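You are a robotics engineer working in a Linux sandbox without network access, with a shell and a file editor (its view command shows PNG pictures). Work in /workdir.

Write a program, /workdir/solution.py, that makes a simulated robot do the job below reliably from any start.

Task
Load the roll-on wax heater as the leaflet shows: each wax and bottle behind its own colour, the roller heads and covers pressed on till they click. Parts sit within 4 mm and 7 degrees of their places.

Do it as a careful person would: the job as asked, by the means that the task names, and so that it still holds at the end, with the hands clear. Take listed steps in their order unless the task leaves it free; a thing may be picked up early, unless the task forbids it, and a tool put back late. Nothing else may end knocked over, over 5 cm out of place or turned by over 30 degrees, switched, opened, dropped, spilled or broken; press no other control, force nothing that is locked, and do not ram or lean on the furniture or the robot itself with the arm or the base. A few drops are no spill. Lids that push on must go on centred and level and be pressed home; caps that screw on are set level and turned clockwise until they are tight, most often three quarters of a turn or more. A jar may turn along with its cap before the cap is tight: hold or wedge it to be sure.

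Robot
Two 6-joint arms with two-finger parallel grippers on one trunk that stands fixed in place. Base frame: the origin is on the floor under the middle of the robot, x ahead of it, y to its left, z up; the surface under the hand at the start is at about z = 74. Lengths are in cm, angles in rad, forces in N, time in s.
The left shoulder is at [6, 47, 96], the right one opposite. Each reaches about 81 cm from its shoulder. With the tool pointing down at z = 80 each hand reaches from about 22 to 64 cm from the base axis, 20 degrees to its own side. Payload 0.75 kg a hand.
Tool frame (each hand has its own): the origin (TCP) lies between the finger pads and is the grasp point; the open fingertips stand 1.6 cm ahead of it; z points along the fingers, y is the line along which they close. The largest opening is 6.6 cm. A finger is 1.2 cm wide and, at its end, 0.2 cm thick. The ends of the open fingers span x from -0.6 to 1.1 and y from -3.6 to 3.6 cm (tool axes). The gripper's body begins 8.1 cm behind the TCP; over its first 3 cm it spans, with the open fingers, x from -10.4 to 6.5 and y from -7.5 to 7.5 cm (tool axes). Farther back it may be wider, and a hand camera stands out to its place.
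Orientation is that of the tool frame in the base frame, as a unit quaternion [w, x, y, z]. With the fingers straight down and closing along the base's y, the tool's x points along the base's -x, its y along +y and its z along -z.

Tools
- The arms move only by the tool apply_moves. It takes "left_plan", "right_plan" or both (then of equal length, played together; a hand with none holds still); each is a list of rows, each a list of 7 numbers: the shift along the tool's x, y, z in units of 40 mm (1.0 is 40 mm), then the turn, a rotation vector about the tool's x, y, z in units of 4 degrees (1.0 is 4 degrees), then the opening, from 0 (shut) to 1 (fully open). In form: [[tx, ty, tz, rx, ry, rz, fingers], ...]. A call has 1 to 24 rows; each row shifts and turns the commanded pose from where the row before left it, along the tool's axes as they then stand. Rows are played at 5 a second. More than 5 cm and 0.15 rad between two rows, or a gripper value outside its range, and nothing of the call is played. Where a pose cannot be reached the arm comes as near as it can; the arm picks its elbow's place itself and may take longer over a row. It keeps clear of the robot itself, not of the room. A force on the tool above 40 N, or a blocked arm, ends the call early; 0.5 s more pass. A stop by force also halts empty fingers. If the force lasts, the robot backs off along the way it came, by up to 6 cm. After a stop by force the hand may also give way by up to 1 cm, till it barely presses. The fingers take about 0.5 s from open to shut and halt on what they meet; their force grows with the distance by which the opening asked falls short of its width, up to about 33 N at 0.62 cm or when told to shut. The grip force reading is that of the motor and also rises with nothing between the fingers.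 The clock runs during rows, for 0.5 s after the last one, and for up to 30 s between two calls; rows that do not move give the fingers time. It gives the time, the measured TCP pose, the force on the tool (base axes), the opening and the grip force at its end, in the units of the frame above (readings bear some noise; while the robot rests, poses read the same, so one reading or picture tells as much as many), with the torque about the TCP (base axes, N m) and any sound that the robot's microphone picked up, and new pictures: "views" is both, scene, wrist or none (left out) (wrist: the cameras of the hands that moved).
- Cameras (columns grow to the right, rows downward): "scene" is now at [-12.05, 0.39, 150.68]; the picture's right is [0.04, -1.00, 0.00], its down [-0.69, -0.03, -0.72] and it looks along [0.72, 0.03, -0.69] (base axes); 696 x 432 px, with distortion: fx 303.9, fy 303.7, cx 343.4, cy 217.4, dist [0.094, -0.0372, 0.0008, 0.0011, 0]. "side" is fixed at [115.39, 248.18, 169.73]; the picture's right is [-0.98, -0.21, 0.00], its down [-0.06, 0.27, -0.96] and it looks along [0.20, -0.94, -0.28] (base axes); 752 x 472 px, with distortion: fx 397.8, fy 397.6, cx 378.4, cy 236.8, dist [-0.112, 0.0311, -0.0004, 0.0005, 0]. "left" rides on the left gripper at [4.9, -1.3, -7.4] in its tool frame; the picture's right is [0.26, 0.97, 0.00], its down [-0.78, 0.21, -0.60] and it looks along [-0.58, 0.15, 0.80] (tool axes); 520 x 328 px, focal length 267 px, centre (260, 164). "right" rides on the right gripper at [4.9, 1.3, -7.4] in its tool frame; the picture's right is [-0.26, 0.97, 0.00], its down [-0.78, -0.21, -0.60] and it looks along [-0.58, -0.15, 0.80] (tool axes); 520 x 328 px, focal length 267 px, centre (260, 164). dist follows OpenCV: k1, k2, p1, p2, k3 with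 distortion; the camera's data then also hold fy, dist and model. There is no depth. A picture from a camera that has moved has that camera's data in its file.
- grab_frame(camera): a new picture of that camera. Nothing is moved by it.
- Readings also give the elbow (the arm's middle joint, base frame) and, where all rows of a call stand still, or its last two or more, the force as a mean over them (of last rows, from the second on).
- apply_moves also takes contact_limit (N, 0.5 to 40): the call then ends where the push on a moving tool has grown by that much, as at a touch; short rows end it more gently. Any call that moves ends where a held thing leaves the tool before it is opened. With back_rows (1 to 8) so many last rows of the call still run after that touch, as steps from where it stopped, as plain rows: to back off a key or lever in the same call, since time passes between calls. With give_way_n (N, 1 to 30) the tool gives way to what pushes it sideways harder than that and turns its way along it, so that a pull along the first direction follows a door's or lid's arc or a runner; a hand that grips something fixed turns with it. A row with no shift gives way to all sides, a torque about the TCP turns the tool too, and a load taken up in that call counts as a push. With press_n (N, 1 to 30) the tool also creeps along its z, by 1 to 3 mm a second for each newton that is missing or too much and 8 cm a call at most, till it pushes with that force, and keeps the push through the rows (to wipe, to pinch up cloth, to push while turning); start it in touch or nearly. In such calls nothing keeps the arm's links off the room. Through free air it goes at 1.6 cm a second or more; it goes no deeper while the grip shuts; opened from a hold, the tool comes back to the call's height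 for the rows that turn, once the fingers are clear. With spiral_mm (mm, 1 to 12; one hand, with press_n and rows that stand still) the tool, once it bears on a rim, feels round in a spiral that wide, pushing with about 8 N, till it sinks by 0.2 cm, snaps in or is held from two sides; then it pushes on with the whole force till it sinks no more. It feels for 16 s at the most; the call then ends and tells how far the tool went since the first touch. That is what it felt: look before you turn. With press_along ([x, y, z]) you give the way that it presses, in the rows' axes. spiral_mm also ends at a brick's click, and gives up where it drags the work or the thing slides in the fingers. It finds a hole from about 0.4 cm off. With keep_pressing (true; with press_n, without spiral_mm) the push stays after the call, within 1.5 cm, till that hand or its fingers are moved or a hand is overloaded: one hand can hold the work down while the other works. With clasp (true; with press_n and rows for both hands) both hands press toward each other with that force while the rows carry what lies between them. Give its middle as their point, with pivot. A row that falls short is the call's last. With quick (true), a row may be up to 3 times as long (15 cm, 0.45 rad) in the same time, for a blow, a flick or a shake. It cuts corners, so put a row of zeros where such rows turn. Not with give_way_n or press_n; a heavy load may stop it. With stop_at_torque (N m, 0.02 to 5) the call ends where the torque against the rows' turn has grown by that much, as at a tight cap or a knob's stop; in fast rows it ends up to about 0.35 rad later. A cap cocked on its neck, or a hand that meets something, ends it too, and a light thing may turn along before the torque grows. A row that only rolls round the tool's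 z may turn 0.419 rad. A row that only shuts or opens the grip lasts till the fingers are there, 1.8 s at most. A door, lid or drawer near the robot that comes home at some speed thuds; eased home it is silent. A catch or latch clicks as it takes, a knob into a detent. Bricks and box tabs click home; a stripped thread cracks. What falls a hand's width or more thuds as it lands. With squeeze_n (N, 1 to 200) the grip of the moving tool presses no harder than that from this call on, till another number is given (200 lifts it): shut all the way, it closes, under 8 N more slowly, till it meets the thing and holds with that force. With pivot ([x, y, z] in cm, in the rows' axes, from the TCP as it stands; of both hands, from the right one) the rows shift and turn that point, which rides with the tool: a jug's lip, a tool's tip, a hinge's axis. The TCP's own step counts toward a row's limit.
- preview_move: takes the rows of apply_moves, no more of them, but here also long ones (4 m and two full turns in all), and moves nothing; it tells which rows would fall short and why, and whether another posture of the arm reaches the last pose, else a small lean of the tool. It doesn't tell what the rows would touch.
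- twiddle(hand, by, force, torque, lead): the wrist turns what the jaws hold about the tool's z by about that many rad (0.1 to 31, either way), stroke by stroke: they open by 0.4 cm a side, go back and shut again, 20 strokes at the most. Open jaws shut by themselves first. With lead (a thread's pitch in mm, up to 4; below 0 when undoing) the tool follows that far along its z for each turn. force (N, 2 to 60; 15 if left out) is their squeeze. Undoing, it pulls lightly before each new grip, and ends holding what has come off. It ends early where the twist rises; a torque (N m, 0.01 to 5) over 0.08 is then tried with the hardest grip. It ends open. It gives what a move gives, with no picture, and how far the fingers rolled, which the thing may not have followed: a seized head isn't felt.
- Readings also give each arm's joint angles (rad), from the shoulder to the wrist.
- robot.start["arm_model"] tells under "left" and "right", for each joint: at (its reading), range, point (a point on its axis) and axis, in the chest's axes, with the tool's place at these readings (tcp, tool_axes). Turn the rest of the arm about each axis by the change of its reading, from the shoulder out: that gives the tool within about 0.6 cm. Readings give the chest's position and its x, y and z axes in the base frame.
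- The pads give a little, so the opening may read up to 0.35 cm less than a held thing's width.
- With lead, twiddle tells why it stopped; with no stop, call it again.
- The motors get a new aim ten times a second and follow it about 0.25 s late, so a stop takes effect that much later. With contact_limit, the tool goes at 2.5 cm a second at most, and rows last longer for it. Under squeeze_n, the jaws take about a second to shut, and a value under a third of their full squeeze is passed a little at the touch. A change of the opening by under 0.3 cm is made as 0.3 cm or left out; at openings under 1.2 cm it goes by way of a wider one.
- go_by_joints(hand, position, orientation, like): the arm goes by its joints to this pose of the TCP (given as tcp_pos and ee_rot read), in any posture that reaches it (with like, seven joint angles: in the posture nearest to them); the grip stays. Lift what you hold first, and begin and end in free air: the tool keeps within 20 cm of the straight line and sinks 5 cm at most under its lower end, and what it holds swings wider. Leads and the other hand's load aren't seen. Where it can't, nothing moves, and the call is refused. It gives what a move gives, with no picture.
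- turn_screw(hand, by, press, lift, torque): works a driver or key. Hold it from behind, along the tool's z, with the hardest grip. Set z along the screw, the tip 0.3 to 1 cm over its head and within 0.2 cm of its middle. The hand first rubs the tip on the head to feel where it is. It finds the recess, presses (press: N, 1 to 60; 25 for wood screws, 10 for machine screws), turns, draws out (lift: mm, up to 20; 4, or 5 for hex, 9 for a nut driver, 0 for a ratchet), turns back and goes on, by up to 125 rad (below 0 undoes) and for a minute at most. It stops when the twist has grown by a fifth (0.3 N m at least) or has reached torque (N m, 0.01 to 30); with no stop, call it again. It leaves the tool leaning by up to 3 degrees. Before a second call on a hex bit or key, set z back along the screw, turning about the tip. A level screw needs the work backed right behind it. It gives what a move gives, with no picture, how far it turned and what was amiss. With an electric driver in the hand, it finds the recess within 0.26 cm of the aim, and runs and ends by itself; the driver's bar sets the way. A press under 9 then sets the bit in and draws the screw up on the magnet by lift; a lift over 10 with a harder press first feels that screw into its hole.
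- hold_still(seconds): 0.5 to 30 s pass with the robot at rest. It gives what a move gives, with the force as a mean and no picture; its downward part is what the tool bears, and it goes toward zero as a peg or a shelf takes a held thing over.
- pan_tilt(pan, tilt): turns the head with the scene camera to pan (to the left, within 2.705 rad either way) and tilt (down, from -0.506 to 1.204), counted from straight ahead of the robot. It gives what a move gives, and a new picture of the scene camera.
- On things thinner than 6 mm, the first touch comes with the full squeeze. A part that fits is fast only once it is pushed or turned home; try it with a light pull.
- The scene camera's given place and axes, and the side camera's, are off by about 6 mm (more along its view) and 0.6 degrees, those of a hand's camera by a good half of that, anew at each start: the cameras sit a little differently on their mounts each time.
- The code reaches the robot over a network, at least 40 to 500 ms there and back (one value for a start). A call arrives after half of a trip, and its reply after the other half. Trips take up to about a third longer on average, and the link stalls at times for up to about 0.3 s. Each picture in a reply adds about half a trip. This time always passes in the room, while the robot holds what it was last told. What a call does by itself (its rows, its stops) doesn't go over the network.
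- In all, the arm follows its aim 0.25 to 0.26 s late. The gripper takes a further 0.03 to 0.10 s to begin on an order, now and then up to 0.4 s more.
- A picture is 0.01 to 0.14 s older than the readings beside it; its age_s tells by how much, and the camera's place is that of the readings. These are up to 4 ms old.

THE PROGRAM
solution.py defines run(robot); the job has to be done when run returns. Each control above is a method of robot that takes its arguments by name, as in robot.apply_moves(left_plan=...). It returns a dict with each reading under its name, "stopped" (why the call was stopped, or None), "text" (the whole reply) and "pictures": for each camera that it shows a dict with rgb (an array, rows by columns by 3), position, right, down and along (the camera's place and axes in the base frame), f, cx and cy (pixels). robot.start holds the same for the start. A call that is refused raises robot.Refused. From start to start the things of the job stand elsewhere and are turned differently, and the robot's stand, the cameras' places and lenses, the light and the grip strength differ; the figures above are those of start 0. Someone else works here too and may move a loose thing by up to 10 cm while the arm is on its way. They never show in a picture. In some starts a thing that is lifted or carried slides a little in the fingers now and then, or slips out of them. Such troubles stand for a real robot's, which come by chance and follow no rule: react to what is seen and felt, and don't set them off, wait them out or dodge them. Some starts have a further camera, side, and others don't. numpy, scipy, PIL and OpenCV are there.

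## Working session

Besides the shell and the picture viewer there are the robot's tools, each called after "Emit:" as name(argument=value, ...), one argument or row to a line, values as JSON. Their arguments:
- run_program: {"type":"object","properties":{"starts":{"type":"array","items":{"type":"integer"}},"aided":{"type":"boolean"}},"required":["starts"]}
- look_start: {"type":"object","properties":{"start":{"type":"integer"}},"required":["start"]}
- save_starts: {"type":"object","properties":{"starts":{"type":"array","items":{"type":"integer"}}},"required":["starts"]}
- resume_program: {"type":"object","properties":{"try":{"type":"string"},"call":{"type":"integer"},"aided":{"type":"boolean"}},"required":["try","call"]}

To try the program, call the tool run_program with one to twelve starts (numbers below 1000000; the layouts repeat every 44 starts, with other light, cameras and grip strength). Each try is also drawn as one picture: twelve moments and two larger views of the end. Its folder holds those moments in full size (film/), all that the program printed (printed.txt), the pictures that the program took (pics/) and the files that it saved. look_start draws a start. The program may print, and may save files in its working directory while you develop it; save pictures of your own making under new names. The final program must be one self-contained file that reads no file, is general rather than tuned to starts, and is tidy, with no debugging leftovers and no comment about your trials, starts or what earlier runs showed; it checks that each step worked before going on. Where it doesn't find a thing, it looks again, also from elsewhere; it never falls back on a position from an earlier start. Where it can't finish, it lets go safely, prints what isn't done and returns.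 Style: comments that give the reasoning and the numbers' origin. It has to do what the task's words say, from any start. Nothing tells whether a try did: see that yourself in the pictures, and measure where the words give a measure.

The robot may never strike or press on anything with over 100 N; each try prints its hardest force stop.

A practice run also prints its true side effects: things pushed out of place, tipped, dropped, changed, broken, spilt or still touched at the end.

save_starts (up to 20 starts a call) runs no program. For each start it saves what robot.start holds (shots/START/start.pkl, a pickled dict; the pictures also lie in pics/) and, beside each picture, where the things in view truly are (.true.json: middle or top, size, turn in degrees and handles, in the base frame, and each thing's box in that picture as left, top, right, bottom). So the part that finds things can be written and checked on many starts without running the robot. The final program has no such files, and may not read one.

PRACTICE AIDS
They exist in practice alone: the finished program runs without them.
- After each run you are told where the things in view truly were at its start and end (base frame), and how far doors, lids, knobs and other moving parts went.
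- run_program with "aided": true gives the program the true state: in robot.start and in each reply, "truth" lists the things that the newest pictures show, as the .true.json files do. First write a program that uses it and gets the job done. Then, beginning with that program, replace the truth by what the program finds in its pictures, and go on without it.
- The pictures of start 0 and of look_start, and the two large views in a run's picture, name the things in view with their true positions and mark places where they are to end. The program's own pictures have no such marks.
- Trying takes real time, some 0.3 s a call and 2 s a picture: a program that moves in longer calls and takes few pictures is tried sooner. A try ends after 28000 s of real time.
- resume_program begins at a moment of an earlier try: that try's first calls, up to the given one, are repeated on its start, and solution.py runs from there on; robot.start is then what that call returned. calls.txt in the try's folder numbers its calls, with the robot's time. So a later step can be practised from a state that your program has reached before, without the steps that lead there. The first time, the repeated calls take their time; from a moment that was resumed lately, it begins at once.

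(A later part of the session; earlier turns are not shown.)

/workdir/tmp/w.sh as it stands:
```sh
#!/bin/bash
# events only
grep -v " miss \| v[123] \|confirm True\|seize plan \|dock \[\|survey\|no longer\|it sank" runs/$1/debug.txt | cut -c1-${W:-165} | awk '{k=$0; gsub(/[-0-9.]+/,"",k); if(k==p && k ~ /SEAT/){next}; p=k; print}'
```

```bash
cd /workdir; tmp/w.sh 043_start4431 | tail -50; echo ------; tmp/w.sh 043_start4414 | head -90
```

```text
#135 SEAT aloe cartridge t 427.9 cpu 107
#172 SEAT honey cartridge t 511.2 cpu 116
  #182 TROUBLE the right arm: stopped in row 8 (right hand): the held thing left the tool 
!!! honey cartridge: the right arm: stopped in row 8 (right hand): the held thing left the tool
  #188-190 inspect [34.11 11.28 76.68] lean 90 sc 0.56 -> None true [33.5, 11.8, 76.6] tilt 90 yaw -176.0
  #204-206 inspect [35.06 -56.59 76.68] lean 90 sc 0.52 -> None true [69.9, -34.0, 79.7] tilt 0 yaw -89.0
  #214-216 inspect [52.92 -56.90 76.71] lean 90 sc 0.46 -> None true [69.9, -34.0, 79.7] tilt 0 yaw -89.0
  #235-237 inspect [49.74 -55.44 79.49] lean 1 sc 0.55 -> None true [69.9, -34.0, 79.7] tilt 0 yaw -89.0
  #238-240 inspect [64.28 -55.97 76.71] lean 90 sc 0.51 -> None true [69.9, -34.0, 79.7] tilt 0 yaw -89.0
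  #244-246 inspect [58.42 -56.26 76.70] lean 90 sc 0.51 -> None true [69.9, -34.0, 79.7] tilt 0 yaw -89.0
  #249-251 inspect [35.91 11.38 76.67] lean 90 sc 0.52 -> None true [33.5, 11.8, 76.6] tilt 90 yaw -176.0
  #290-292 inspect [34.19 9.42 79.48] lean 0 sc 0.66 -> None true [33.5, 11.8, 76.6] tilt 90 yaw -176.0
  #293-295 inspect [34.16 11.26 76.67] lean 90 sc 0.55 -> None true [33.5, 11.8, 76.6] tilt 90 yaw -176.0
  #317-319 inspect [49.36 -57.03 76.73] lean 90 sc 0.49 -> None true [69.9, -34.0, 79.7] tilt 0 yaw -89.0
  #320-322 inspect [25.19 -58.32 75.44] lean 90 sc 0.52 -> None true [69.9, -34.0, 79.7] tilt 0 yaw -89.0
  #342-344 inspect [63.04 -57.06 76.71] lean 90 sc 0.52 -> None true [69.9, -34.0, 79.7] tilt 0 yaw -89.0
  #345-347 inspect [56.63 -56.27 76.72] lean 90 sc 0.55 -> None true [69.9, -34.0, 79.7] tilt 0 yaw -89.0
  #348-350 inspect [51.51 -56.51 79.50] lean 1 sc 0.55 -> None true [69.9, -34.0, 79.7] tilt 0 yaw -89.0
  #350-352 inspect [36.74 -56.53 76.74] lean 90 sc 0.53 -> None true [69.9, -34.0, 79.7] tilt 0 yaw -89.0
  #355-357 inspect [37.16 11.43 76.70] lean 90 sc 0.50 -> None true [33.5, 11.8, 76.6] tilt 90 yaw -176.0
  #360-363 inspect [35.21 9.37 79.50] lean 1 sc 0.68 -> None true [33.5, 11.8, 76.6] tilt 90 yaw -176.0
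  #369-371 inspect [34.88 13.48 79.53] lean 1 sc 0.61 -> None true [33.5, 11.8, 76.6] tilt 90 yaw -176.0
!!! honey cartridge: no such part is in sight and within reach
#396 SEAT rose cartridge t 1536.9 cpu 482
#441 SEAT aloe roller head t 1625.1 cpu 487
#470 SEAT rose roller head t 1690.7 cpu 494
#497 SEAT aloe cover t 1752.2 cpu 500
#536 SEAT rose cover t 1856.5 cpu 514
#577 SEAT blue bottle t 1963.8 cpu 526
#603 SEAT purple bottle t 2028.7 cpu 533
!!! purple bottle: the bottle cannot be brought to its seat in this grip
  #624 TROUBLE the right arm: stopped in row 4 (right hand): the force on the tool changed by as much as was asked 
  #626 set down [42.00 -9.47 78.72] lean 0
  #627-629 inspect [41.71 -9.06 78.95] lean 1 sc 0.77 -> [41.67 -9.39 78.58] lean 1 sup 0.80 true [41.4, -9.0, 78.8] tilt 0 yaw 32.0
#654 SEAT honey cartridge t 2183.7 cpu 552
  #656-658 inspect [34.15 9.27 79.48] lean 0 sc 0.68 -> None true [33.5, 11.8, 76.6] tilt 90 yaw -176.0
  #659-661 inspect [34.11 11.17 76.69] lean 90 sc 0.58 -> None true [33.5, 11.8, 76.6] tilt 90 yaw -176.0
  #662-664 inspect [37.51 10.21 76.69] lean 90 sc 0.50 -> None true [33.5, 11.8, 76.6] tilt 90 yaw -176.0
  #674-676 inspect [35.87 14.52 76.69] lean 90 sc 0.63 -> None true [33.5, 11.8, 76.6] tilt 90 yaw -176.0
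  #682-684 inspect [35.12 -57.16 76.73] lean 90 sc 0.51 -> None true [28.7, -7.4, 81.2] tilt 0 yaw -89.0
  #689-691 inspect [48.96 -56.89 76.63] lean 90 sc 0.49 -> None true [28.7, -7.4, 81.2] tilt 0 yaw -89.0
  #692-694 inspect [24.97 -58.34 75.44] lean 90 sc 0.53 -> None true [28.7, -7.4, 81.2] tilt 0 yaw -89.0
  #714-716 inspect [53.61 -57.28 76.70] lean 90 sc 0.60 -> None true [28.7, -7.4, 81.2] tilt 0 yaw -89.0
  #717-719 inspect [59.22 -56.32 76.71] lean 90 sc 0.54 -> None true [28.7, -7.4, 81.2] tilt 0 yaw -89.0
  #719-721 inspect [77.01 -56.24 76.71] lean 90 sc 0.51 -> None true [28.7, -7.4, 81.2] tilt 0 yaw -89.0
  #726-728 inspect [34.96 12.20 76.70] lean 90 sc 0.80 -> None true [33.5, 11.8, 76.6] tilt 90 yaw -176.0
  #730-733 inspect [35.20 9.55 79.50] lean 1 sc 0.71 -> None true [33.5, 11.8, 76.6] tilt 90 yaw -176.0
  #739-741 inspect [34.80 13.60 79.50] lean 0 sc 0.60 -> None true [33.5, 11.8, 76.6] tilt 90 yaw -176.0
  #752-754 inspect [38.15 13.99 79.50] lean 0 sc 0.47 -> None true [33.5, 11.8, 76.6] tilt 90 yaw -176.0
!!! honey cartridge: no such part is in sight and within reach
------
#27 SEAT honey hand piece t 116.6 cpu 47
#55 SEAT rose hand piece t 185.0 cpu 53
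#84 SEAT aloe hand piece t 259.6 cpu 60
#122 SEAT aloe cartridge t 354.2 cpu 70
#159 SEAT honey cartridge t 439.2 cpu 80
!!! honey cartridge: the cartridge does not go in
  #271 TROUBLE the right arm: stopped in row 7 (right hand): the force on the tool changed by as much as was asked 
  #273 set down [42.00 0.88 79.30] lean 0
  #275-278 inspect [61.37 -2.13 76.68] lean 90 sc 0.70 -> None true [64.9, -24.0, 79.7] tilt 0 yaw -89.0
  #278-281 inspect [56.88 3.76 76.71] lean 90 sc 0.51 -> None true [36.2, 10.6, 76.3] tilt 84 yaw -134.0
  #282-284 inspect [36.08 9.73 75.53] lean 89 sc 0.73 -> [35.74 9.70 76.26] lean 84 sup 0.80 true [36.2, 10.6, 76.3] tilt 84 yaw -134.0
  #284 seize plan_move left [35.74 9.70 76.26] lean 84 tool tilt 18 w 5.0/6.6 true [36.2, 10.6, 76.3] tilt 84 yaw -134.0
  #293 TROUBLE the left arm: stopped in row 5 (left hand): the force on the tool changed by as much as was asked 
  #295 set down [42.00 13.88 75.20] lean 90
  #296-298 inspect [41.48 13.09 75.43] lean 90 sc 0.72 -> [41.45 13.00 75.69] lean 87 sup 0.76 true [41.7, 14.6, 75.5] tilt 93 yaw -179.0
  #298 seize plan_move left [41.45 13.00 75.69] lean 87 tool tilt 24 w 5.0/6.6 true [41.7, 14.6, 75.5] tilt 93 yaw -179.0
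  #308 TROUBLE the left arm: stopped in row 6 (left hand): the force on the tool changed by as much as was asked 
  #310 set down [42.00 26.88 79.30] lean 0
  #311-313 inspect [40.25 31.89 76.66] lean 90 sc 0.82 -> [37.54 28.99 76.90] lean 88 sup 0.68 true [37.9, 29.7, 76.8] tilt 94 yaw 1.0
  #313 seize plan_move left [37.54 28.99 76.90] lean 88 tool tilt 42 w 2.4/4.2 true [37.9, 29.7, 76.8] tilt 94 yaw 1.0
!!! honey cartridge: the part has left the fingers (opening 3.7 cm)
  #323 TROUBLE the left arm: stopped in row 4 (left hand): the held thing left the tool 
!!! honey cartridge: the left arm: stopped in row 4 (left hand): the held thing left the tool
  #329-331 inspect [40.89 30.92 75.46] lean 90 sc 0.82 -> [40.26 30.93 75.51] lean 92 sup 0.76 true [40.2, 31.6, 75.5] tilt 94 yaw 69.0
  #331 seize plan_move left [40.26 30.93 75.51] lean 92 tool tilt 6 w 5.0/6.6 true [40.2, 31.6, 75.5] tilt 94 yaw 69.0
  #345 TROUBLE the left arm: stopped in row 6 (left hand): the force on the tool changed by as much as was asked 
  #347 set down [42.00 13.88 75.20] lean 90
  #348-350 inspect [42.84 14.87 75.39] lean 90 sc 0.81 -> [42.21 14.67 75.58] lean 90 sup 0.75 true [42.3, 15.3, 75.5] tilt 94 yaw -31.0
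  #350 seize plan_move left [42.21 14.67 75.58] lean 90 tool tilt 30 w 5.0/6.6 true [42.3, 15.3, 75.5] tilt 94 yaw -31.0
  #361 set down [42.00 13.88 79.30] lean 0
  #362-364 inspect [47.04 16.60 75.42] lean 90 sc 0.84 -> [46.61 16.96 75.53] lean 95 sup 0.75 true [46.6, 17.6, 75.5] tilt 94 yaw -24.0
  #364 seize plan_move left [46.61 16.96 75.53] lean 95 tool tilt 36 w 5.0/6.6 true [46.6, 17.6, 75.5] tilt 94 yaw -24.0
  #370 TROUBLE the left arm: stopped in row 24 (left hand): the arm was blocked 
!!! honey cartridge: the left arm: stopped in row 24 (left hand): the arm was blocked
  #378-380 inspect [51.43 33.42 75.61] lean 89 sc 0.77 -> [49.66 31.09 75.24] lean 91 sup 0.82 true [49.3, 31.5, 75.2] tilt 90 yaw 89.0
  #380 seize plan_move left [49.66 31.09 75.24] lean 91 tool tilt 24 w 5.0/6.6 true [49.3, 31.5, 75.2] tilt 90 yaw 89.0
  #389 TROUBLE the left arm: stopped in row 5 (left hand): the force on the tool changed by as much as was asked 
  #391 set down [42.00 26.88 79.30] lean 0
  #392-394 inspect [44.76 32.55 79.52] lean 1 sc 0.67 -> [43.04 31.05 79.32] lean 1 sup 0.81 true [43.0, 31.1, 79.3] tilt 0 yaw 122.0
  #395 confirm False [('[44.57 37.74 77.22]', False)]
  #399-401 inspect [34.39 37.66 76.12] lean 90 sc 0.77 -> [32.69 36.55 77.79] lean 90 sup 0.68 true [44.0, 42.7, 77.4] tilt 0 yaw -98.0
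#432 SEAT rose cartridge t 1347.5 cpu 296
!!! rose cartridge: the left hand has no free way
!!! rose cartridge: the left hand has no free way
#480 SEAT aloe roller head t 1469.5 cpu 316
#508 SEAT rose roller head t 1535.2 cpu 323
!!! rose roller head: the left hand has no free way
  #538 TROUBLE the right arm: stopped in row 7 (right hand): the force on the tool changed by as much as was asked 
  #540 set down [29.00 -29.00 75.40] lean 0
  #541-543 inspect [57.41 -31.12 76.70] lean 90 sc 0.51 -> None true [58.0, -13.3, 75.8] tilt 0 yaw -83.0
  #543-545 inspect [49.73 -30.72 76.70] lean 90 sc 0.50 -> None true [58.0, -13.3, 75.8] tilt 0 yaw -83.0
  #546-548 inspect [22.03 -6.01 75.32] lean 111 sc 0.52 -> None true [29.3, -6.9, 87.2] tilt 1 yaw 94.0
  #549-551 inspect [21.20 -43.56 75.32] lean 111 sc 0.50 -> None true [27.9, -29.2, 75.4] tilt 0 yaw -87.0
  #551-553 inspect [41.49 -31.22 75.32] lean 111 sc 0.46 -> None true [27.9, -29.2, 75.4] tilt 0 yaw -87.0
  #554-556 inspect [27.75 -28.46 75.58] lean 0 sc 0.75 -> [28.03 -29.45 75.19] lean 1 sup 0.82 true [27.9, -29.2, 75.4] tilt 0 yaw -87.0
#584 SEAT honey roller head t 1803.1 cpu 383
  #614-619 poke -0.27
!!! honey roller head: the roller head does not sit as it should
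  #623 seize plan_move left [29.50 8.58 86.56] lean 24 tool tilt 24 w 2.4/4.2 true [28.8, 1.1, 87.1] tilt 1 yaw -86.0
  #626 confirm False [('[29.50 8.58 86.56]', True)]
  #630-632 inspect [19.12 6.75 75.51] lean 175 sc 0.61 -> None true [18.1, 7.4, 75.1] tilt 111 yaw -88.0
  #632-634 inspect [19.57 20.19 76.69] lean 90 sc 0.49 -> None true [18.1, 7.4, 75.1] tilt 111 yaw -88.0
  #634-636 inspect [19.70 26.60 76.69] lean 90 sc 0.48 -> None true [18.1, 7.4, 75.1] tilt 111 yaw -88.0
  #637-639 inspect [21.06 13.41 75.60] lean 0 sc 0.47 -> None true [18.1, 7.4, 75.1] tilt 111 yaw -88.0
  #640-643 inspect [49.25 -6.45 75.31] lean 111 sc 0.46 -> None true [29.3, -6.9, 87.2] tilt 1 yaw 94.0
  #647-649 inspect [48.32 33.11 75.31] lean 111 sc 0.49 -> None true [28.8, 1.1, 87.1] tilt 1 yaw -86.0
  #649-651 inspect [54.68 32.80 75.32] lean 111 sc 0.48 -> None true [28.8, 1.1, 87.1] tilt 1 yaw -86.0
  #651-653 inspect [43.58 33.35 75.31] lean 111 sc 0.52 -> None true [18.1, 7.4, 75.1] tilt 111 yaw -88.0
  #654-656 inspect [32.72 18.70 75.60] lean 0 sc 0.55 -> None true [18.1, 7.4, 75.1] tilt 111 yaw -88.0
  #656-658 inspect [39.61 38.71 75.31] lean 111 sc 0.54 -> None true [18.1, 7.4, 75.1] tilt 111 yaw -88.0
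  #658-660 inspect [31.34 42.11 76.70] lean 90 sc 0.47 -> None true [18.1, 7.4, 75.1] tilt 111 yaw -88.0
  #663-665 inspect [38.84 -13.89 75.31] lean 111 sc 0.51 -> None true [29.3, -6.9, 87.2] tilt 1 yaw 94.0
  #668-670 inspect [40.34 34.70 76.70] lean 91 sc 0.46 -> None true [18.1, 7.4, 75.1] tilt 111 yaw -88.0
  #671-673 inspect [50.22 45.65 75.31] lean 111 sc 0.48 -> None true [18.1, 7.4, 75.1] tilt 111 yaw -88.0
  #675-677 inspect [46.38 40.69 75.54] lean 175 sc 0.55 -> None true [18.1, 7.4, 75.1] tilt 111 yaw -88.0
  #677-679 inspect [70.08 40.92 75.59] lean 0 sc 0.50 -> None true [28.8, 1.1, 87.1] tilt 1 yaw -86.0
  #679-681 inspect [47.52 45.55 75.31] lean 111 sc 0.50 -> None true [18.1, 7.4, 75.1] tilt 111 yaw -88.0
  #683-685 inspect [39.33 -22.02 75.60] lean 0 sc 0.46 -> None true [29.3, -6.9, 87.2] tilt 1 yaw 94.0
  #686-688 inspect [50.59 -30.68 76.69] lean 90 sc 0.50 -> None true [29.3, -6.9, 87.2] tilt 1 yaw 94.0
  #688-690 inspect [47.41 -30.59 76.70] lean 90 sc 0.49 -> None true [29.3, -6.9, 87.2] tilt 1 yaw 94.0
  #690-692 inspect [42.88 -30.52 76.70] lean 90 sc 0.48 -> None true [29.3, -6.9, 87.2] tilt 1 yaw 94.0
  #693-695 inspect [59.61 -30.99 76.70] lean 90 sc 0.49 -> None true [29.3, -6.9, 87.2] tilt 1 yaw 94.0
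  #695-697 inspect [38.14 -25.26 75.31] lean 111 sc 0.48 -> None true [29.3, -6.9, 87.2] tilt 1 yaw 94.0
  #697-699 inspect [42.31 -27.96 75.31] lean 111 sc 0.47 -> None true [29.3, -6.9, 87.2] tilt 1 yaw 94.0
  #703-705 inspect [43.50 46.02 75.33] lean 110 sc 0.66 -> None true [18.1, 7.4, 75.1] tilt 111 yaw -88.0
  #705-707 inspect [74.35 36.34 76.71] lean 90 sc 0.51 -> None true [28.8, 1.1, 87.1] tilt 1 yaw -86.0
  #707-709 inspect [65.20 42.59 75.58] lean 0 sc 0.50 -> None true [28.8, 1.1, 87.1] tilt 1 yaw -86.0
  #710-712 inspect [43.02 48.60 75.53] lean 175 sc 0.55 -> None true [18.1, 7.4, 75.1] tilt 111 yaw -88.0
  #718-720 inspect [37.52 48.13 75.31] lean 111 sc 0.50 -> None true [18.1, 7.4, 75.1] tilt 111 yaw -88.0
  #721-723 inspect [63.66 48.86 75.32] lean 111 sc 0.55 -> None true [28.8, 1.1, 87.1] tilt 1 yaw -86.0
```

```bash
cd /workdir; cat src/a_geom.py src/b_shapes.py src/b_parts.py
```

```text
import copy
import itertools
import re
from collections import Counter
from contextlib import contextmanager, suppress
from functools import cached_property, lru_cache, partial

import cv2
import numpy as np
from scipy.spatial.transform import Rotation

# ---------------------------------------------------------------- geometry
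# Lengths are cm and angles degrees unless a name or comment says otherwise.
EX, EY, EZ = np.eye(3)


def unit(v):
    return v / np.maximum(np.linalg.norm(v, axis=-1, keepdims=True), 1e-12)


def turn(axis, degrees):
    return Rotation.from_rotvec(np.radians(degrees) * unit(np.asarray(axis, float))).as_matrix()


def rotvec(R):
    return Rotation.from_matrix(R).as_rotvec()


def wrap(degrees, period=360.0):
    return (degrees + period / 2) % period - period / 2


class Pose:
    """A rigid placement: rotation matrix R and position p."""

    def __init__(self, p=(0, 0, 0), R=np.eye(3)):
        self.p, self.R = np.array(p, float), np.array(R, float)

    def __mul__(self, other):
        return Pose(self.p + self.R @ other.p, self.R @ other.R)

    def inverse(self):
        return Pose(-self.R.T @ self.p, self.R.T)

    def carry(self, points):
        return np.asarray(points, float) @ self.R.T + self.p

    def shifted(self, shift):
        return Pose(self.p + shift, self.R)

    def moved(self, twist):
        """Turned about its own origin by twist[:3] (rad), shifted by twist[3:]; base axes."""
        return Pose(self.p + twist[3:], Rotation.from_rotvec(twist[:3]).as_matrix() @ self.R)

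    def twist_from(self, other):
        return np.r_[rotvec(self.R @ other.R.T), self.p - other.p]

    @property
    def yaw(self):
        return np.degrees(np.arctan2(self.R[1, 0], self.R[0, 0]))

    @property
    def lean(self):
        return np.degrees(np.arccos(np.clip(self.R[2, 2], -1, 1)))


def standing(x, y, z, yaw):
    return Pose((x, y, z), turn(EZ, yaw))


def sigmas(lean, yaw, across, height):
    """Standard deviations of a twist from those of lean, yaw (degrees), place and height."""
    return np.r_[np.radians([lean, lean, yaw]), across, across, height]


# ------------------------------------------------------------------ shapes
COLOURS = ("blue", "honey", "rose", "aloe", "purple", "pale", "dull", "lilac", "mauve")


class Shape:
    """What a thing shows to a camera: its edges, and the convex blocks that hide what is behind.

    The origin is the middle of the foot, x runs along the length and z is up. Each edge sample
    has a direction and a contrast: +1 where the side given by `side` is the brighter one, -1
    where it is the darker one, 0 where that depends on light and background."""

    def __init__(self, size, clear=False, hand=False, spacing=0.6, falls=((EX, 90), (EY, 90))):
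        self.samples, self.blocks, self.rods, self.spots = [], [], [], []
        self.size, self.clear, self.hand, self.spacing = np.array(size, float), clear, hand, spacing
        self.round = size[0] == size[1]
        # The attitudes in which it can rest: standing, and turned over as `falls` tells.
        self.rests = [np.eye(3)] + [turn(*fall) for fall in falls]

    def line(self, a, b, side=(0, 0, 0), contrast=0, weight=1.0, margin=0.25):
        a, b = np.array(a, float), np.array(b, float)
        length = np.linalg.norm(b - a)
        count = max(1, int(round((length - 2 * margin) / self.spacing)))
        for s in margin + (np.arange(count) + 0.5) / count * (length - 2 * margin):
            self.samples.append(np.r_[a + (b - a) * s / length, (b - a) / length, side, contrast, weight])

    def rectangle(self, size, z, at=(0, 0), **edge):
        corners = [np.array([at[0] + i * size[0] / 2, at[1] + j * size[1] / 2, z])
                   for i, j in ((-1, -1), (1, -1), (1, 1), (-1, 1))]
        for a, b in zip(corners, corners[1:] + corners[:1]):
            self.line(a, b, side=np.cross(EZ, unit(b - a)), **edge)

    def uprights(self, size, low, high, at=(0, 0), **edge):
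        for i in (-1, 1):
            for j in (-1, 1):
                x, y = at[0] + i * size[0] / 2, at[1] + j * size[1] / 2
                self.line((x, y, low), (x, y, high), **edge)

    def circle(self, radius, z, at=(0, 0), side=None, contrast=0, weight=1.0):
        for a in np.linspace(0, 2 * np.pi, int(2 * np.pi * radius / self.spacing), endpoint=False):
            out = np.array([np.cos(a), np.sin(a), 0])
            self.samples.append(np.r_[(*at, z) + radius * out, np.cross(EZ, out), side or -out, contrast, weight])

    def block(self, size, low, high, at=(0, 0)):
        self.blocks.append((at[0], at[1], size[0] / 2, size[1] / 2, low, high, False))

    def rod(self, a, b, radius):
        self.rods.append((np.array(a, float), np.array(b, float), radius))

    def cylinder(self, radius, low, high, at=(0, 0)):
        self.rod((*at, low), (*at, high), radius)
        self.blocks.append((at[0], at[1], radius, radius, low, high, True))

    def paint(self, colour, xs, ys, zs):
        """Marks a grid of points on the surface as having this colour."""
        self.spots += [(x, y, z, COLOURS.index(colour)) for x in xs for y in ys for z in zs]

    def box(self, size, low, high, at=(0, 0), **edge):
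        self.block(size, low, high, at)
        self.rectangle(size, low, at, **edge)
        self.rectangle(size, high, at, **edge)
        self.uprights(size, low, high, at, **edge)

    def walls(self, outer, inner, low, high, at=(0, 0)):
        for s in (-1, 1):
            self.block(((outer[0] - inner[0]) / 2, outer[1]), low, high,
                       (at[0] + s * (outer[0] + inner[0]) / 4, at[1]))
            self.block((outer[0], (outer[1] - inner[1]) / 2), low, high,
                       (at[0], at[1] + s * (outer[1] + inner[1]) / 4))

    def include(self, other, at):
        self.samples += list(other.samples + np.r_[at, np.zeros(8)])
        self.blocks += list(other.blocks + (at[0], at[1], 0, 0, at[2], at[2], 0))
        self.spots += list(other.spots + (*at, 0))
        self.rods += [(a + at, b + at, radius) for a, b, radius in other.rods]

    def finish(self):
        self.samples = np.array(self.samples, float).reshape(-1, 11)
        self.blocks = np.array(self.blocks, float).reshape(-1, 7)
        self.spots = np.array(self.spots, float).reshape(-1, 4)
        return self

    @cached_property
    def hull(self):
        """Points along the edges of the blocks, at most 1.5 cm apart."""
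        points = []
        for x, y, half_x, half_y, low, high, is_round in self.blocks:
            half = np.array([half_x, half_y, (high - low) / 2])
            lattice = np.array(list(itertools.product(*(np.linspace(-1, 1, 2 + int(h / 0.75)) for h in half))))
            lattice = lattice[(np.abs(lattice) == 1).sum(1) >= 2]
            if is_round:
                lattice[:, :2] = unit(lattice[:, :2])
            points.append(lattice * half + (x, y, (low + high) / 2))
        return np.vstack(points)

    def resting(self, R, place):
        """The pose in this attitude with the middle over `place` and the lowest point level with it."""
        x, y, _ = R[:, 2] * self.size[2] / 2
        return Pose(place - np.array([x, y, (self.hull @ R[2]).min()]), R)

    def distance(self, points):
        """From the nearest of these points (own axes) to the nearest block."""
        b = self.blocks
        flat = np.abs(points[:, None, :2] - b[:, :2])
        level = np.where(b[:, 6], np.maximum(np.linalg.norm(flat, axis=2) - b[:, 2], 0),
                         np.linalg.norm(np.maximum(flat - b[:, 2:4], 0), axis=2))
        height = np.maximum(np.maximum(b[:, 4] - points[:, 2:], points[:, 2:] - b[:, 5]), 0)
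        return np.hypot(level, height).min()

    def edges(self, eye):
        """The edge samples, with the outlines of round parts as seen from `eye` (own axes)."""
        rows = [self.samples]
        for a, b, radius in self.rods:
            axis = unit(b - a)
            towards = eye - a - axis * (axis @ (eye - a))
            cos = min(radius / max(np.linalg.norm(towards), 1e-6), 1)
            steps = np.arange(0.4, np.linalg.norm(b - a) - 0.3, self.spacing)[:, None]
            for s in (-1, 1):
                out = cos * unit(towards) + s * np.sqrt(1 - cos ** 2) * np.cross(axis, unit(towards))
                rows.append(np.c_[a + radius * out + steps * axis,
                                  np.tile(np.r_[axis, -out, 0, 1], (len(steps), 1))])
        return np.vstack(rows)

    def hides(self, eye, points):
        """Which points lie behind a block as seen from `eye` (all in own axes).

        The blocks count 0.3 mm smaller, so that a point on a near edge is not hidden by them."""
        hidden = np.zeros(len(points), bool)
        if not len(self.blocks) or not len(points):
            return hidden
        b = self.blocks
        ray = points - eye
        ray = np.where(np.abs(ray) < 1e-9, 1e-9, ray)[:, None]
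        low = np.c_[b[:, :2] - b[:, 2:4], b[:, 4]] + 0.03
        high = np.c_[b[:, :2] + b[:, 2:4], b[:, 5]] - 0.03
        t0, t1 = (low - eye) / ray, (high - eye) / ray
        enter, leave = np.minimum(t0, t1).max(2), np.maximum(t0, t1).min(2)
        for k in np.flatnonzero(b[:, 6]):
            d, o = ray[:, 0, :2], eye[:2] - b[k, :2]
            a, mid = (d * d).sum(1), -d @ o
            square = mid ** 2 - a * (o @ o - (b[k, 2] - 0.03) ** 2)
            root = np.sqrt(np.maximum(square, 0))
            enter[:, k] = np.maximum(enter[:, k], (mid - root) / a)
            leave[:, k] = np.where(square > 0, np.minimum(leave[:, k], (mid + root) / a), -1)
        return ((enter < leave) & (enter < 1) & (leave > 0)).any(1)



# ------------------------------------------------------------------- parts
# All sizes were measured by fitting these models to close pictures from the hand cameras.
TABLE, TRAY = 74.0, 74.4
AREA = np.array([[19, -58, 70], [76, 60, 80]])
WAXES = ("honey", "rose", "aloe")
PLATE, RIM, FLOOR = 1.35, 3.35, 0.55
SOCKETS = {"honey": (-8.0, 0.76), "rose": (0.0, 0.76), "aloe": (8.0, 0.76)}
RINGS = {"blue": (-14.6, 0.76), "purple": (14.6, 0.76)}


def dock_shape(load=()):
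    """The dock, as one with the shapes that stand on it at the given places."""
    s = Shape((34.5, 9.8, RIM))
    for shape, foot in load:
        if not shape.clear:
            s.include(shape, foot)
    s.block((34.2, 9.5), 0, PLATE - 0.1)
    s.rectangle((34.4, 9.7), PLATE - 0.1, contrast=1, weight=0.3, margin=0.8)
    outer, inner, chamfer = (7.57, 4.92), (6.56, 3.97), (6.96, 4.25)
    for colour, at in SOCKETS.items():
        s.walls(outer, inner, PLATE, RIM - 0.25, at)
        s.walls(outer, chamfer, PLATE, RIM, at)
        s.rectangle(outer, PLATE, at, contrast=-1)
        s.rectangle(outer, RIM, at, weight=0.7)
        s.uprights(outer, PLATE, RIM, at, weight=0.7)
        s.rectangle(inner, PLATE, at, contrast=1)
        s.rectangle(chamfer, RIM, at, weight=0.3)
        s.rectangle((6.57, 2.18), PLATE, (at[0], -3.2), margin=0.4)
        s.paint(colour, at[0] + np.linspace(-2.8, 2.8, 5), (-4.0, -2.4), [PLATE])
    for colour, at in RINGS.items():
        s.cylinder(2.03, PLATE, RIM, at)
        s.circle(2.03, PLATE, at, contrast=-1)
        s.circle(2.03, RIM, at, weight=0.7)
        s.rectangle((3.56, 2.18), PLATE, (at[0], -3.2), margin=0.4)
        s.paint(colour, at[0] + np.array([-1.4, -1.2, 1.2, 1.4]), (-3.8, -2.6), [PLATE])
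    return s.finish()


def piece_shape():
    s = Shape((6.4, 3.8, 8.5), falls=((EX, 90), (EY, 90), (EX, 180)))
    s.box((6.4, 3.8), 0, 7.8)
    s.walls((5.8, 3.16), (5.1, 2.5), 7.7, 8.2)
    s.walls((5.8, 3.16), (5.5, 2.86), 7.7, 8.5)
    for size, z, weight in (((5.8, 3.16), 7.8, 0.7), ((5.8, 3.16), 8.5, 0.7), ((5.1, 2.5), 7.8, 0.7), ((5.1, 2.5), 8.2, 0.4)):
        s.rectangle(size, z, weight=weight)
    s.uprights((5.8, 3.16), 7.8, 8.5, weight=0.7)
    # The window is an oval.
    oval = [(0, 4.0), (0.63, 4.27), (0.89, 4.9), (0.89, 5.9), (0.63, 6.53), (0, 6.8)]
    for y, k, (a, b) in itertools.product((-1.9, 1.9), (-1, 1), itertools.pairwise(oval)):
        s.line((k * a[0], y, a[1]), (k * b[0], y, b[1]), side=(k * (b[1] - a[1]), 0, a[0] - b[0]), contrast=1, margin=0)
    s.paint("mauve", (-2.4, 2.4), (-1.9, 1.9), (2.6, 4.8, 7))
    s.paint("purple", (-3.2, 3.2), (-1, 1), (2.6, 4.8, 7))
    s.paint("purple", (-1.2, 0, 1.2), (-0.5, 0.5), [7.8])
    return s.finish()


def cartridge_shape(colour):
    s = Shape((5.0, 2.4, 10.6))
    s.box((5.0, 2.4), 0, 9.8)
    s.box((4.2, 1.56), 9.8, 10.42, weight=0.5)
    s.rectangle((4.09, 1.24), 10.6, weight=0.5)
    s.block((4.09, 1.24), 10.42, 10.6)
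    for y in (-1.2, 1.2):
        for k, z in ((-1, 2.6), (1, 7.45)):
            s.line((k * 2.03, y, 2.6), (k * 2.03, y, 7.45), side=(-k, 0, 0), contrast=1)
            s.line((-2.03, y, z), (2.03, y, z), side=(0, 0, -k), contrast=1)
    s.paint(colour, (-1.8, 0, 1.8), (-1.2, 1.2), (0.7, 8, 9.3))
    s.paint(colour, (-2.5, 2.5), (-0.6, 0.6), (1, 5, 9))
    s.paint(colour, (-1.5, 0, 1.5), [0], [10.6])
    return s.finish()


def head_shape():
    s = Shape((5.0, 2.4, 2.8), falls=((EX, 111), (EY, 90), (EX, 175)))
    s.box((5.0, 2.4), 0, 1.38)
    s.rectangle((4.25, 1.62), 0, contrast=-1)
    s.rod((-2.2, 0, 2.14), (2.2, 0, 2.14), 0.66)
    s.block((4.6, 0.9), 1.38, 2.6)
    for x in (-2.5, 2.5):
        s.block((0.25, 1.38), 1.38, 2.68, (x * 0.95, 0))
        s.line((x, -0.69, 2.68), (x, 0.69, 2.68))
        for y in (-0.69, 0.69):
            s.line((x, y, 1.38), (x, y, 2.68))
    s.paint("pale", (-1.8, 0, 1.8), (-1.2, 1.2), [0.7])
    s.paint("pale", (-1.8, 0, 1.8), [0], [2.7])
    s.paint("dull", (-3.4, 3.4), (-0.8, 0.8), [0.6])
    s.paint("dull", (-1.2, 1.2), (-2.2, 2.2), [0])
    return s.finish()


def cover_shape():
    s = Shape((6.4, 3.8, 5.85), clear=True)
    s.box((6.4, 3.8), 0, 5.85)
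    s.paint("lilac", (-2.4, 0, 2.4), (-1.2, 1.2), [5.85])
    s.paint("lilac", (-2.4, 2.4), (-1.9, 1.9), (1, 4))
    s.paint("lilac", (-3.2, 3.2), [0], (1, 4))
    return s.finish()


def bottle_shape(colour):
    s = Shape((3.2, 3.2, 9.45), falls=((EX, 90),))
    s.cylinder(1.62, 0, 6.6)
    s.block((2, 2), 6.6, 7.5)
    s.cylinder(1.15, 7.5, 9.4)
    for z in (7.5, 9.4):
        s.circle(1.15, z)
    for z, side in ((1.35, 1), (1.95, -1)):
        s.circle(1.62, z, side=(0, 0, side), contrast=1)
    s.circle(1.52, 0.05, weight=0.5)
    s.paint(colour, (-1.62, 1.62), [0], (2.5, 4, 6))
    s.paint(colour, [0], (-1.62, 1.62), (2.5, 4, 6))
    s.paint("pale", (-0.5, 0.5), (-0.5, 0.5), [9.4])
    return s.finish()


def finger_corners(width, side, z):
    """The section of a finger at the tool's z: it is a wedge that widens toward the hand."""
    back = 1.7 - z
    return [(x, side * (width / 2 + y), z)
            for x in (-0.3 - 0.3 * back, 0.95 + 0.25 * back) for y in (0, 0.2 + 0.42 * back)]


def fingertip(R, width=0):
    """The lowest corner of the fingertips, from the TCP of a tool that is turned like this."""
    return min((R @ corner for side in (-1, 1) for corner in finger_corners(width, side, 1.7)), key=lambda c: c[2])


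def block_shape(size):
    s = Shape(size)
    s.block(size[:2], 0, size[2])
    return s.finish()


def plinth_shape():
    """The front of the robot's own plinth, and the pedestals of the arms, whose axes are at x = 0."""
    s = Shape((22, 130, 29))
    s.block((8, 130), 0, 9.3, (7, 0))
    for y in (-47, 47):
        s.cylinder(7, 9.3, 29, (0, y))
    return s.finish()


@lru_cache
def gripper_shape(width):
    """The hand as blocks: fingers in steps, their rail, the brackets across it, the motor."""
    s = Shape((21, 15, -20), hand=True)
    for side in (-1, 1):
        for high, low in itertools.pairwise((1.7, 0.6, -0.6, -1.8, -3.2, -5, -8.1)):
            corners = np.array(finger_corners(width, side, max((low + high) / 2 - 0.2, -5.5)))[:, :2]
            s.block(np.ptp(corners, axis=0), low, high, corners.mean(0))
    s.block((6.4, 15), -11.1, -8.1)
    s.block((16.9, 5.4), -12.5, -8.1, (-1.95, 0))
    s.block((7.5, 7.5), -20, -11.1)
    return s.finish()


def finger_outline():
    """The edges of the open fingers as their own camera sees them against a lighter ground."""
    s = Shape((0, 0, 0), spacing=0.25)
    for k in (-1, 1):
        near, far = (0.84, k * 3.3, 1.62), (-0.17, k * 3.3, 1.58)
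        s.line(near, far, side=(0, k, 0), contrast=-1, margin=0.1)
        s.line(far, (-1.89, k * 3.74, -3.5), side=(0, k, 0), contrast=-1, margin=0.1)
        s.line(near, (1.99, k * 5.66, -3.95), side=(-1, 0, 0), contrast=-1, margin=0.1)
    return s.finish()
```

```bash
cd /workdir; cat src/g_survey.py src/f_table.py
```

```text
class Surveyor(Table):
    """Finds the dock and the loose parts."""
    STANDING = sigmas(0.2, 10, 2, 0.1)

    def find_dock(self):
        """Finds the dock to a centimetre, wherever it stands between the trays or before them."""
        for hand in self.hands:
            self.park(hand)
        shape = dock_shape([(seat.kind.shape, seat.foot) for seat in self.seats if seat.part])
        dock = self.dock_from_head(shape) or self.dock_from_hands(shape)
        if dock is None:
            raise Trouble("the dock is not to be seen")
        self.move_load(standing(*dock.pose.p[:2], TABLE, dock.pose.yaw))

    @staticmethod
    def spot(view, shape, places):
        """The likeliest pose of the dock, at any yaw, within 15 cm of one of these places."""
        tries = [seek(view, shape, [standing(x, y, TABLE, yaw) for yaw in range(0, 360, 6)], 15) for x, y in places]
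        return max(tries, key=lambda body: body.edges + 0.3 * body.colours)

    def dock_from_head(self, shape):
        """The head camera shows the whole table at once. A stand without a head refuses to turn it."""
        with suppress(self.robot.Refused):
            for pan, tilt in ((0, 0.9), (0.2, 1.05), (-0.2, 0.75)):
                picture = self.robot.pan_tilt(pan=pan, tilt=tilt)["pictures"]["scene"]
                view = View(picture, Pose(picture["position"]), sigmas(0.6, 0.6, 0.6, 0.6))
                dock = self.spot(view, shape, itertools.product((32, 52), (-8, 12)))
                if dock.support > 0.5 and dock.edges > 0.2:
                    return dock
        return None

    def dock_from_hands(self, shape):
        """From 44 cm a hand's camera shows most of the dock past the fingers.

        Its turn is known only to some degrees, but its place to millimetres: so the pictures of
        both hands are fitted together."""
        last = [self.dock.pose.p[:2]] if self.dock else []
        for place in [*last, (52, 4), (32, 0), (48, 17), (48, -12)]:
            sightings = []
            for hand in (hand for hand in self.hands if not hand.held):
                target, hand.fingers = np.r_[place, TABLE], 1
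                pose = hand.aimed(target, hand.facing(target), 60, 44, 15)
                view = hand.view(self.travel(hand, self.raised(hand, pose, 3), views="wrist"))
                self.park(hand)
                dock = self.spot(view, shape, [place])
                dock.spread = sigmas(0.05, 10, 5, 0.03)
                fit([view], [dock], blurs=(5, 3.5, 2.3, 1.5, 1))
                if rate(view, dock, ()):
                    sightings.append((view, dock))
            if sightings:
                best = max((dock for _, dock in sightings), key=merit)
                views = []
                for view, dock in sightings:
                    if np.linalg.norm(dock.corners - best.corners, axis=1).max() < 9:
                        view.frame = best.pose * dock.pose.inverse() * view.frame
                        views.append(view)
                fit(views, [best])
                return best
        return None

    def move_load(self, pose):
        """Takes note that the dock, with all that is on it, now stands at this pose."""
        self.dock = self.dock or Body(dock_shape(), pose)
        change = pose * self.dock.pose.inverse()
        for body in self.loaded:
            body.pose = body.prior = pose if body is self.dock else change * body.pose

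    def missing(self):
        """For each shape, how many loose parts the open seats still ask for."""
        wanted = Counter(seat.kind.shape for seat in self.seats if not seat.part)
        return wanted - Counter(body.shape for body in self.loose)

    def survey(self):
        """Finds the loose parts.

        From the head, parts in a row hide each other, so the hands look down on them: at places
        13 cm apart, which is the width of the view between the fingers. If that leaves parts
        missing or faint, they look again from between these places, and at the table's near half."""
        found = []
        for x, first, azimuth in ((55, 5, 0), (58, 11, 12), (40, 2, -12), (30, 22, 0)):
            for hand in self.hands:
                for y in range(first, 56, 13):
                    target = np.array([x, y * hand.side + 2, TRAY + 4])
                    pose = hand.pulled_in(hand.aimed(target, azimuth * hand.side, 66, 32))
                    found += self.look_down(hand, self.raised(hand, pose, 3))
                self.park(hand)
            # What only looks like a part, such as a lamp mirrored in a cover, seldom does so twice.
            trust = {body: body.score + 0.08 * any(
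                other is not body and other.shape is body.shape and clash(body, other) for other in found) for body in found}
            self.loose = []
            for body in sorted(found, key=trust.get, reverse=True):
                if self.missing()[body.shape] and not any(clash(body, other) for other in self.things()):
                    self.loose.append(body)
            if not self.missing() and min(map(trust.get, self.loose)) > 0.65:
                break
        # The dock stands in an aisle between the two trays.
        ys = np.array([body.pose.p[1] for body in self.loose]) - self.dock.pose.p[1]
        self.aisle = self.dock.pose.p[1] + (ys[ys > 0].min(initial=32) + ys[ys < 0].max(initial=-32)) / 2

    def look_down(self, hand, pose):
        """The loose parts in a picture from this pose, placed by what it shows of the hand's errors."""
        view = hand.view(self.travel(hand, pose, views="wrist"))
        anchors = []
        if Trace(view, self.dock, self.loaded).weight.sum() > 100:
            if lock(view, self.loaded, reach=4) > 0.55:
                anchors = [Body(self.dock.shape, self.dock.pose, sigmas(0.1, 0.7, 0.8, 0.05))]
            else:
                view.frame = view.prior
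        shapes = {seat.kind.shape: None for seat in self.seats if not seat.part}
        middle = view.ground(view.centre, TRAY)[0]
        for _ in range(2):
            before = view.frame
            found = detect(view, shapes, middle, 30, self.loaded)
            for body in found:
                body.spread = self.STANDING
            # That the parts stand upright on one level shows how the hand truly leans.
            fit([view], found + anchors, blurs=(3, 2, 1.3, 1))
            if np.linalg.norm(view.frame.twist_from(before)[:3]) < np.radians(1.5):
                break
        if anchors or len(found) >= 3:
            hand.learn(view)
        return found

    def confirm(self, hand, reply, part):
        """Brings a loose part and its neighbours up to date, or marks those astray that have gone."""
        view = hand.view(reply)
        group = [body for body in self.loose if body is part or np.linalg.norm(body.pose.p - part.pose.p) < 16
                 and Trace(view, body, self.things()).weight.sum() > 12]
        seen = refind(view, group, self.things(*group), self.STANDING)
        found = seen[group.index(part)].real
        for old, new in zip(group, seen):
            # A neighbour may be half hidden, so it takes more to call it gone.
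            old.astray = not new.real and (old is part or new.shown > 30 and new.score < 0.3)
            if found and new.real:
                old.pose = old.prior = new.pose
        if any(body.astray for body in group):
            raise Trouble("a part is no longer where it was")
        hand.learn(view)

    def find_strays(self, wanted):
        """Looks for each part that has gone astray, and for one of the wanted shape if none is known."""
        for stray in [body for body in self.loose if body.astray]:
            self.search(stray)
        if not any(body.shape is wanted for body in self.loose):
            self.search(Body(wanted, Pose((45, self.aisle, TABLE))))

    def search(self, stray):
        """Looks over the table for a part in any attitude, beginning where it was last.

        A second sweep looks between the places of the first, and from the side."""
        if stray in self.loose:
            self.loose.remove(stray)
        last, looks, tried = stray.middle[:2], [], []
        for xs, first, azimuth in (((25, 40, 55, 66), -52, 0), ((32, 47, 60), -45, 25)):
            places = sorted(itertools.product(xs, range(first, 53, 13)), key=lambda p: np.linalg.norm(p - last))
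            looks += [(x, y, azimuth) for x, y in [last, *places]]
        for x, y, azimuth in looks:
            hand = self.hands[int(y < 0)]
            self.park(self.other(hand))
            hand.fingers = 1
            pose = hand.aimed(np.array([x, y, TRAY + 2]), -azimuth * hand.side, 70, 31, 5)
            pose = self.raised(hand, hand.pulled_in(pose), 3)
            if not hand.reaches(pose):
                continue
            with self.reported("looking for a part"):
                view = self.righted(hand, self.travel(hand, pose, views="wrist"))
                middle = view.ground(view.centre, TABLE + 0.2)[0]
                for guess in detect(view, [stray.shape], middle, 26, self.things(), fallen=True):
                    # The leaflet, with its pictures of the parts, closes the aisle from 70 cm on.
                    printed = guess.middle[0] > 68 and abs(guess.middle[1] - self.aisle) < 22
                    if not printed and all(np.linalg.norm((*guess.middle, azimuth) - place) > 2.5 for place in tried):
                        tried.append(np.r_[guess.middle, azimuth])
                        if part := self.inspect(guess, stray):
                            return self.loose.append(part)

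    def righted(self, hand, reply):
        """A picture of this hand, set right by the known things if it shows enough of them."""
        view = hand.view(reply)
        known = [body for body in self.things() if not body.astray and Trace(view, body, self.things()).weight.sum() > 15]
        if len(known) > 1 or self.dock in known:
            if lock(view, known, self.things(*known), reach=3.5) > 0.55:
                hand.learn(view)
                view.prior, view.spread = view.frame, sigmas(1, 1, 0.25, 0.25)
            else:
                view.frame = view.prior
        return view

    def inspect(self, guess, stray):
        """The part that two close pictures from different sides show at this guess, or None."""
        views, target, guess.astray = [], guess.middle, True
        hand = self.hands[int(target[1] < 0)]
        self.park(self.other(hand))
        hand.fingers = 1
        self.loose.append(guess)
        try:
            for side in (1, -1):
                for off, elevation, distance in itertools.product(
                        (45, 30, 15, 0, 70), (55, 45, 35, 70), np.arange(17 + guess.shape.size[2] / 2, 27.5)):
                    pose = hand.aimed(target, hand.facing(target) + side * off, elevation, distance, 8)
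                    if hand.reaches(pose, 3) and self.room(hand, pose, ()) > 2.5:
                        views.append(self.righted(hand, self.travel(hand, pose, views="wrist")))
                        break
        finally:
            self.loose.remove(guess)
        part = views and examine(views, guess.shape, np.r_[target[:2], TABLE + 0.2], self.things())
        if not part or not part.real or any(clash(part, other) for other in self.things()):
            return None
        if part.shape.clear and part.pose.R[:, 2] @ stray.pose.R[:, 2] < 0:
            # A cover looks the same from both ends, so what was last known of it decides.
            part.pose = part.pose * Pose(part.shape.size[2] * EZ, turn(EX, 180))
        return part


# ------------------------------------------------------------------ the table
class Kind:
    """A kind of part. Heights count from its foot.

    tips: how far down the fingertips come. They take it across its thickness, and stay above
    what receives it.
    rest: how high it sits on what receives it. entry: how far above that it first meets it.
    over: how far above that it is clear of all that it has to pass on the way."""

    def __init__(self, name, shape, tips, rest, entry, over=0, clicks=False):
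        self.name, self.shape, self.tips, self.rest = name, shape, tips, rest
        self.entry, self.over, self.clicks, self.thickness = entry, max(over, entry), clicks, shape.size[1]
        # The fingers thicken outward, so among neighbours they open by no more than 9 mm a side.
        self.opening = self.thickness + 1.8
        self.yaws = range(0, 360, 30 if shape.round else 180)

    @lru_cache(maxsize=None)
    def grip(self, yaw, tilt, tip=0):
        """The tool in the part's frame: tilted about the line of closing, tipped across it."""
        R = turn(EZ, yaw) @ turn(EX, tip) @ turn(EY, tilt) @ DOWN
        return Pose((0, 0, self.tips - fingertip(turn(EY, tilt) @ DOWN)[2]), R)


class Seat:
    """A place in or on a receiver: the dock, or the part in the seat `below`.

    It is filled only once that seat is, and the one that it shuts in (`after`)."""

    def __init__(self, name, kind, below=None, at=(0, 0), after=None):
        self.name, self.kind, self.below, self.after = name, kind, below, after or below
        self.offset, self.part, self.done = Pose((*at, kind.rest)), None, False
        self.foot = self.offset.p + (below.foot if below else 0)
        # Of the work on it: the hand, its reading at the seat, and the other hand's poses for watching.
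        self.hand = self.reading = self.posts = None


def leaflet():
    """All seats in the leaflet's order. Within a step, the parts nearer in their tray come first."""
    piece = Kind("hand piece", piece_shape(), 5.0, PLATE, RIM - PLATE)
    head = Kind("roller head", head_shape(), 0.3, 9.8, 1.0, clicks=True)
    cover = Kind("cover", cover_shape(), 3.0, 7.8, 0.7, over=5.4, clicks=True)
    pieces = {wax: Seat(f"{wax} hand piece", piece, at=SOCKETS[wax]) for wax in WAXES}
    cartridges = {wax: Seat(f"{wax} cartridge", Kind("cartridge", cartridge_shape(wax), 8.4, FLOOR, 8.5 - FLOOR),
                            pieces[wax]) for wax in ("aloe", "honey", "rose")}
    heads = {wax: Seat(f"{wax} roller head", head, cartridges[wax]) for wax in WAXES[::-1]}
    covers = [Seat(f"{wax} cover", cover, pieces[wax], after=heads[wax]) for wax in WAXES[::-1]]
    bottles = [Seat(f"{colour} bottle", Kind("bottle", bottle_shape(colour), 4.2, PLATE, RIM - PLATE), at=at)
               for colour, at in RINGS.items()]
    return [*pieces.values(), *cartridges.values(), *heads.values(), *covers, *bottles]


class Table:
    """What stands where, and the ways of the hands through it."""
    PLINTH = Body(plinth_shape(), Pose((6, 0, TABLE)))
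    # The trays themselves are not modelled: a hand in free air stays above their rims.
    RIMS = TABLE + 1.2

    def __init__(self, robot):
        self.robot = robot
        self.hands = [Hand(robot, name) for name in ("left", "right")]
        for hand in self.hands:
            hand.calibrate(robot.start["pictures"][hand.name])
        self.seats, self.loose, self.dock, self.aisle = leaflet(), [], None, 0
        self.failures = []

    @contextmanager
    def reported(self, step):
        """Ends a step that goes wrong, and says why."""
        try:
            yield
        except (Trouble, self.robot.Refused) as trouble:
            print(f"{step}: {trouble}")

    def other(self, hand):
        return self.hands[hand is self.hands[0]]

    @property
    def loaded(self):
        """The dock and the parts on it."""
        return ([self.dock] if self.dock else []) + [seat.part for seat in self.seats if seat.part]

    def things(self, *without):
        return [body for body in self.loaded + self.loose if body not in without]

    def place_of(self, seat):
        return (seat.below.part if seat.below else self.dock).pose * seat.offset

    def room(self, hand, pose, others=None):
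        """How far a hand at this pose is from all things and from the other hand, or from `others`."""
        own = hand.bodies(pose)
        others = self.other(hand).bodies() if others is None else others
        lowest = min(body.pose.carry(body.shape.hull)[:, 2].min() for body in own)
        return gap(own, [*self.things(), self.PLINTH, *others], min(lowest - self.RIMS, 5))

    def raised(self, hand, pose, room, way=EZ, others=()):
        """The pose, moved along `way` till the hand has this much room."""
        for height in np.arange(0, 22, 0.5):
            higher = hand.pulled_in(pose.shifted(height * way))
            if self.room(hand, higher, others) >= room:
                break
        return higher

    def travel(self, hand, goal, **options):
        """Brings a hand to a pose in free air, by the least detour that keeps 2.5 cm from everything.

        A detour goes up, or to the hand's own side, which is away from the other hand."""
        hand.catch_up()
        hand.error = hand.recalled(goal)
        start, goal = hand.as_true(hand.aim), hand.pulled_in(goal)
        # The goal was chosen before this error was known, which can shift a joint by 10 degrees.
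        if -12 < hand.leeway(goal) < 0 and self.room(hand, hand.nearest(goal)) > 2:
            goal = hand.nearest(goal)
        least = min(2.5, self.room(hand, start) - 0.2, self.room(hand, goal) - 0.2)
        routes = []
        for rise, aside in [(None, 0), *sorted(itertools.product((0, 3, 6, 10, 15), (0, 4, 9)), key=sum)]:
            route = [goal]
            if rise is not None:
                top = max(start.p[2], goal.p[2]) + rise
                route[:0] = [hand.pulled_in(pose.shifted((0, aside * hand.side, top - pose.p[2]))) for pose in (start, goal)]
            if not all(hand.reaches(pose, -3) for pose in route):
                continue
            spare = 0
            for pose in (pose for a, b in zip([start] + route, route) for pose in hand.between(a, b, 2.5)):
                # Only the first and last 4 cm may be as tight as the ends are.
                at_end = min(np.linalg.norm(pose.p - end.p) for end in (start, goal)) < 4
                spare = min(spare, self.room(hand, pose) - (least if at_end else 2.5))
                if spare < -1.2:
                    break
            routes.append((spare, route))
            if spare == 0:
                break
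        spare, route = max(routes, key=lambda r: r[0], default=(-np.inf, None))
        if spare < -1.2:
            raise Trouble(f"the {hand.name} hand has no free way")
        return hand.go(*route, **options)

    def carry(self, hand, goal):
        """Travels with a part, which is kept low till 14 cm from the goal so that it cannot fall far.

        The way has a centimetre more of room than others, for the arm's sag under the load."""
        hand.catch_up()
        steps = [hand.as_true(hand.aim)]
        for pose in hand.between(steps[0], goal, 2.5):
            pose = self.raised(hand, pose.shifted((steps[-1].p[2] - pose.p[2]) * EZ), 3.5)
            if np.linalg.norm((pose.p - goal.p)[:2]) < 14 or not hand.reaches(pose) or self.room(hand, pose) < 3.5:
                break
            rise = pose.p[2] - steps[-1].p[2]
            steps += [steps[-1].shifted(rise * EZ), pose] if rise > 0.7 else [pose]
        if steps[1:]:
            hand.go(*steps[1:])
        self.travel(hand, goal)

    def park(self, hand):
        """Beside its own shoulder a hand is out of the other's way and of the head camera's view."""
        place = Pose((24, 52 * hand.side, 100), DOWN)
        if np.linalg.norm(hand.pose.p - place.p) > 3:
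            self.travel(hand, place)
```

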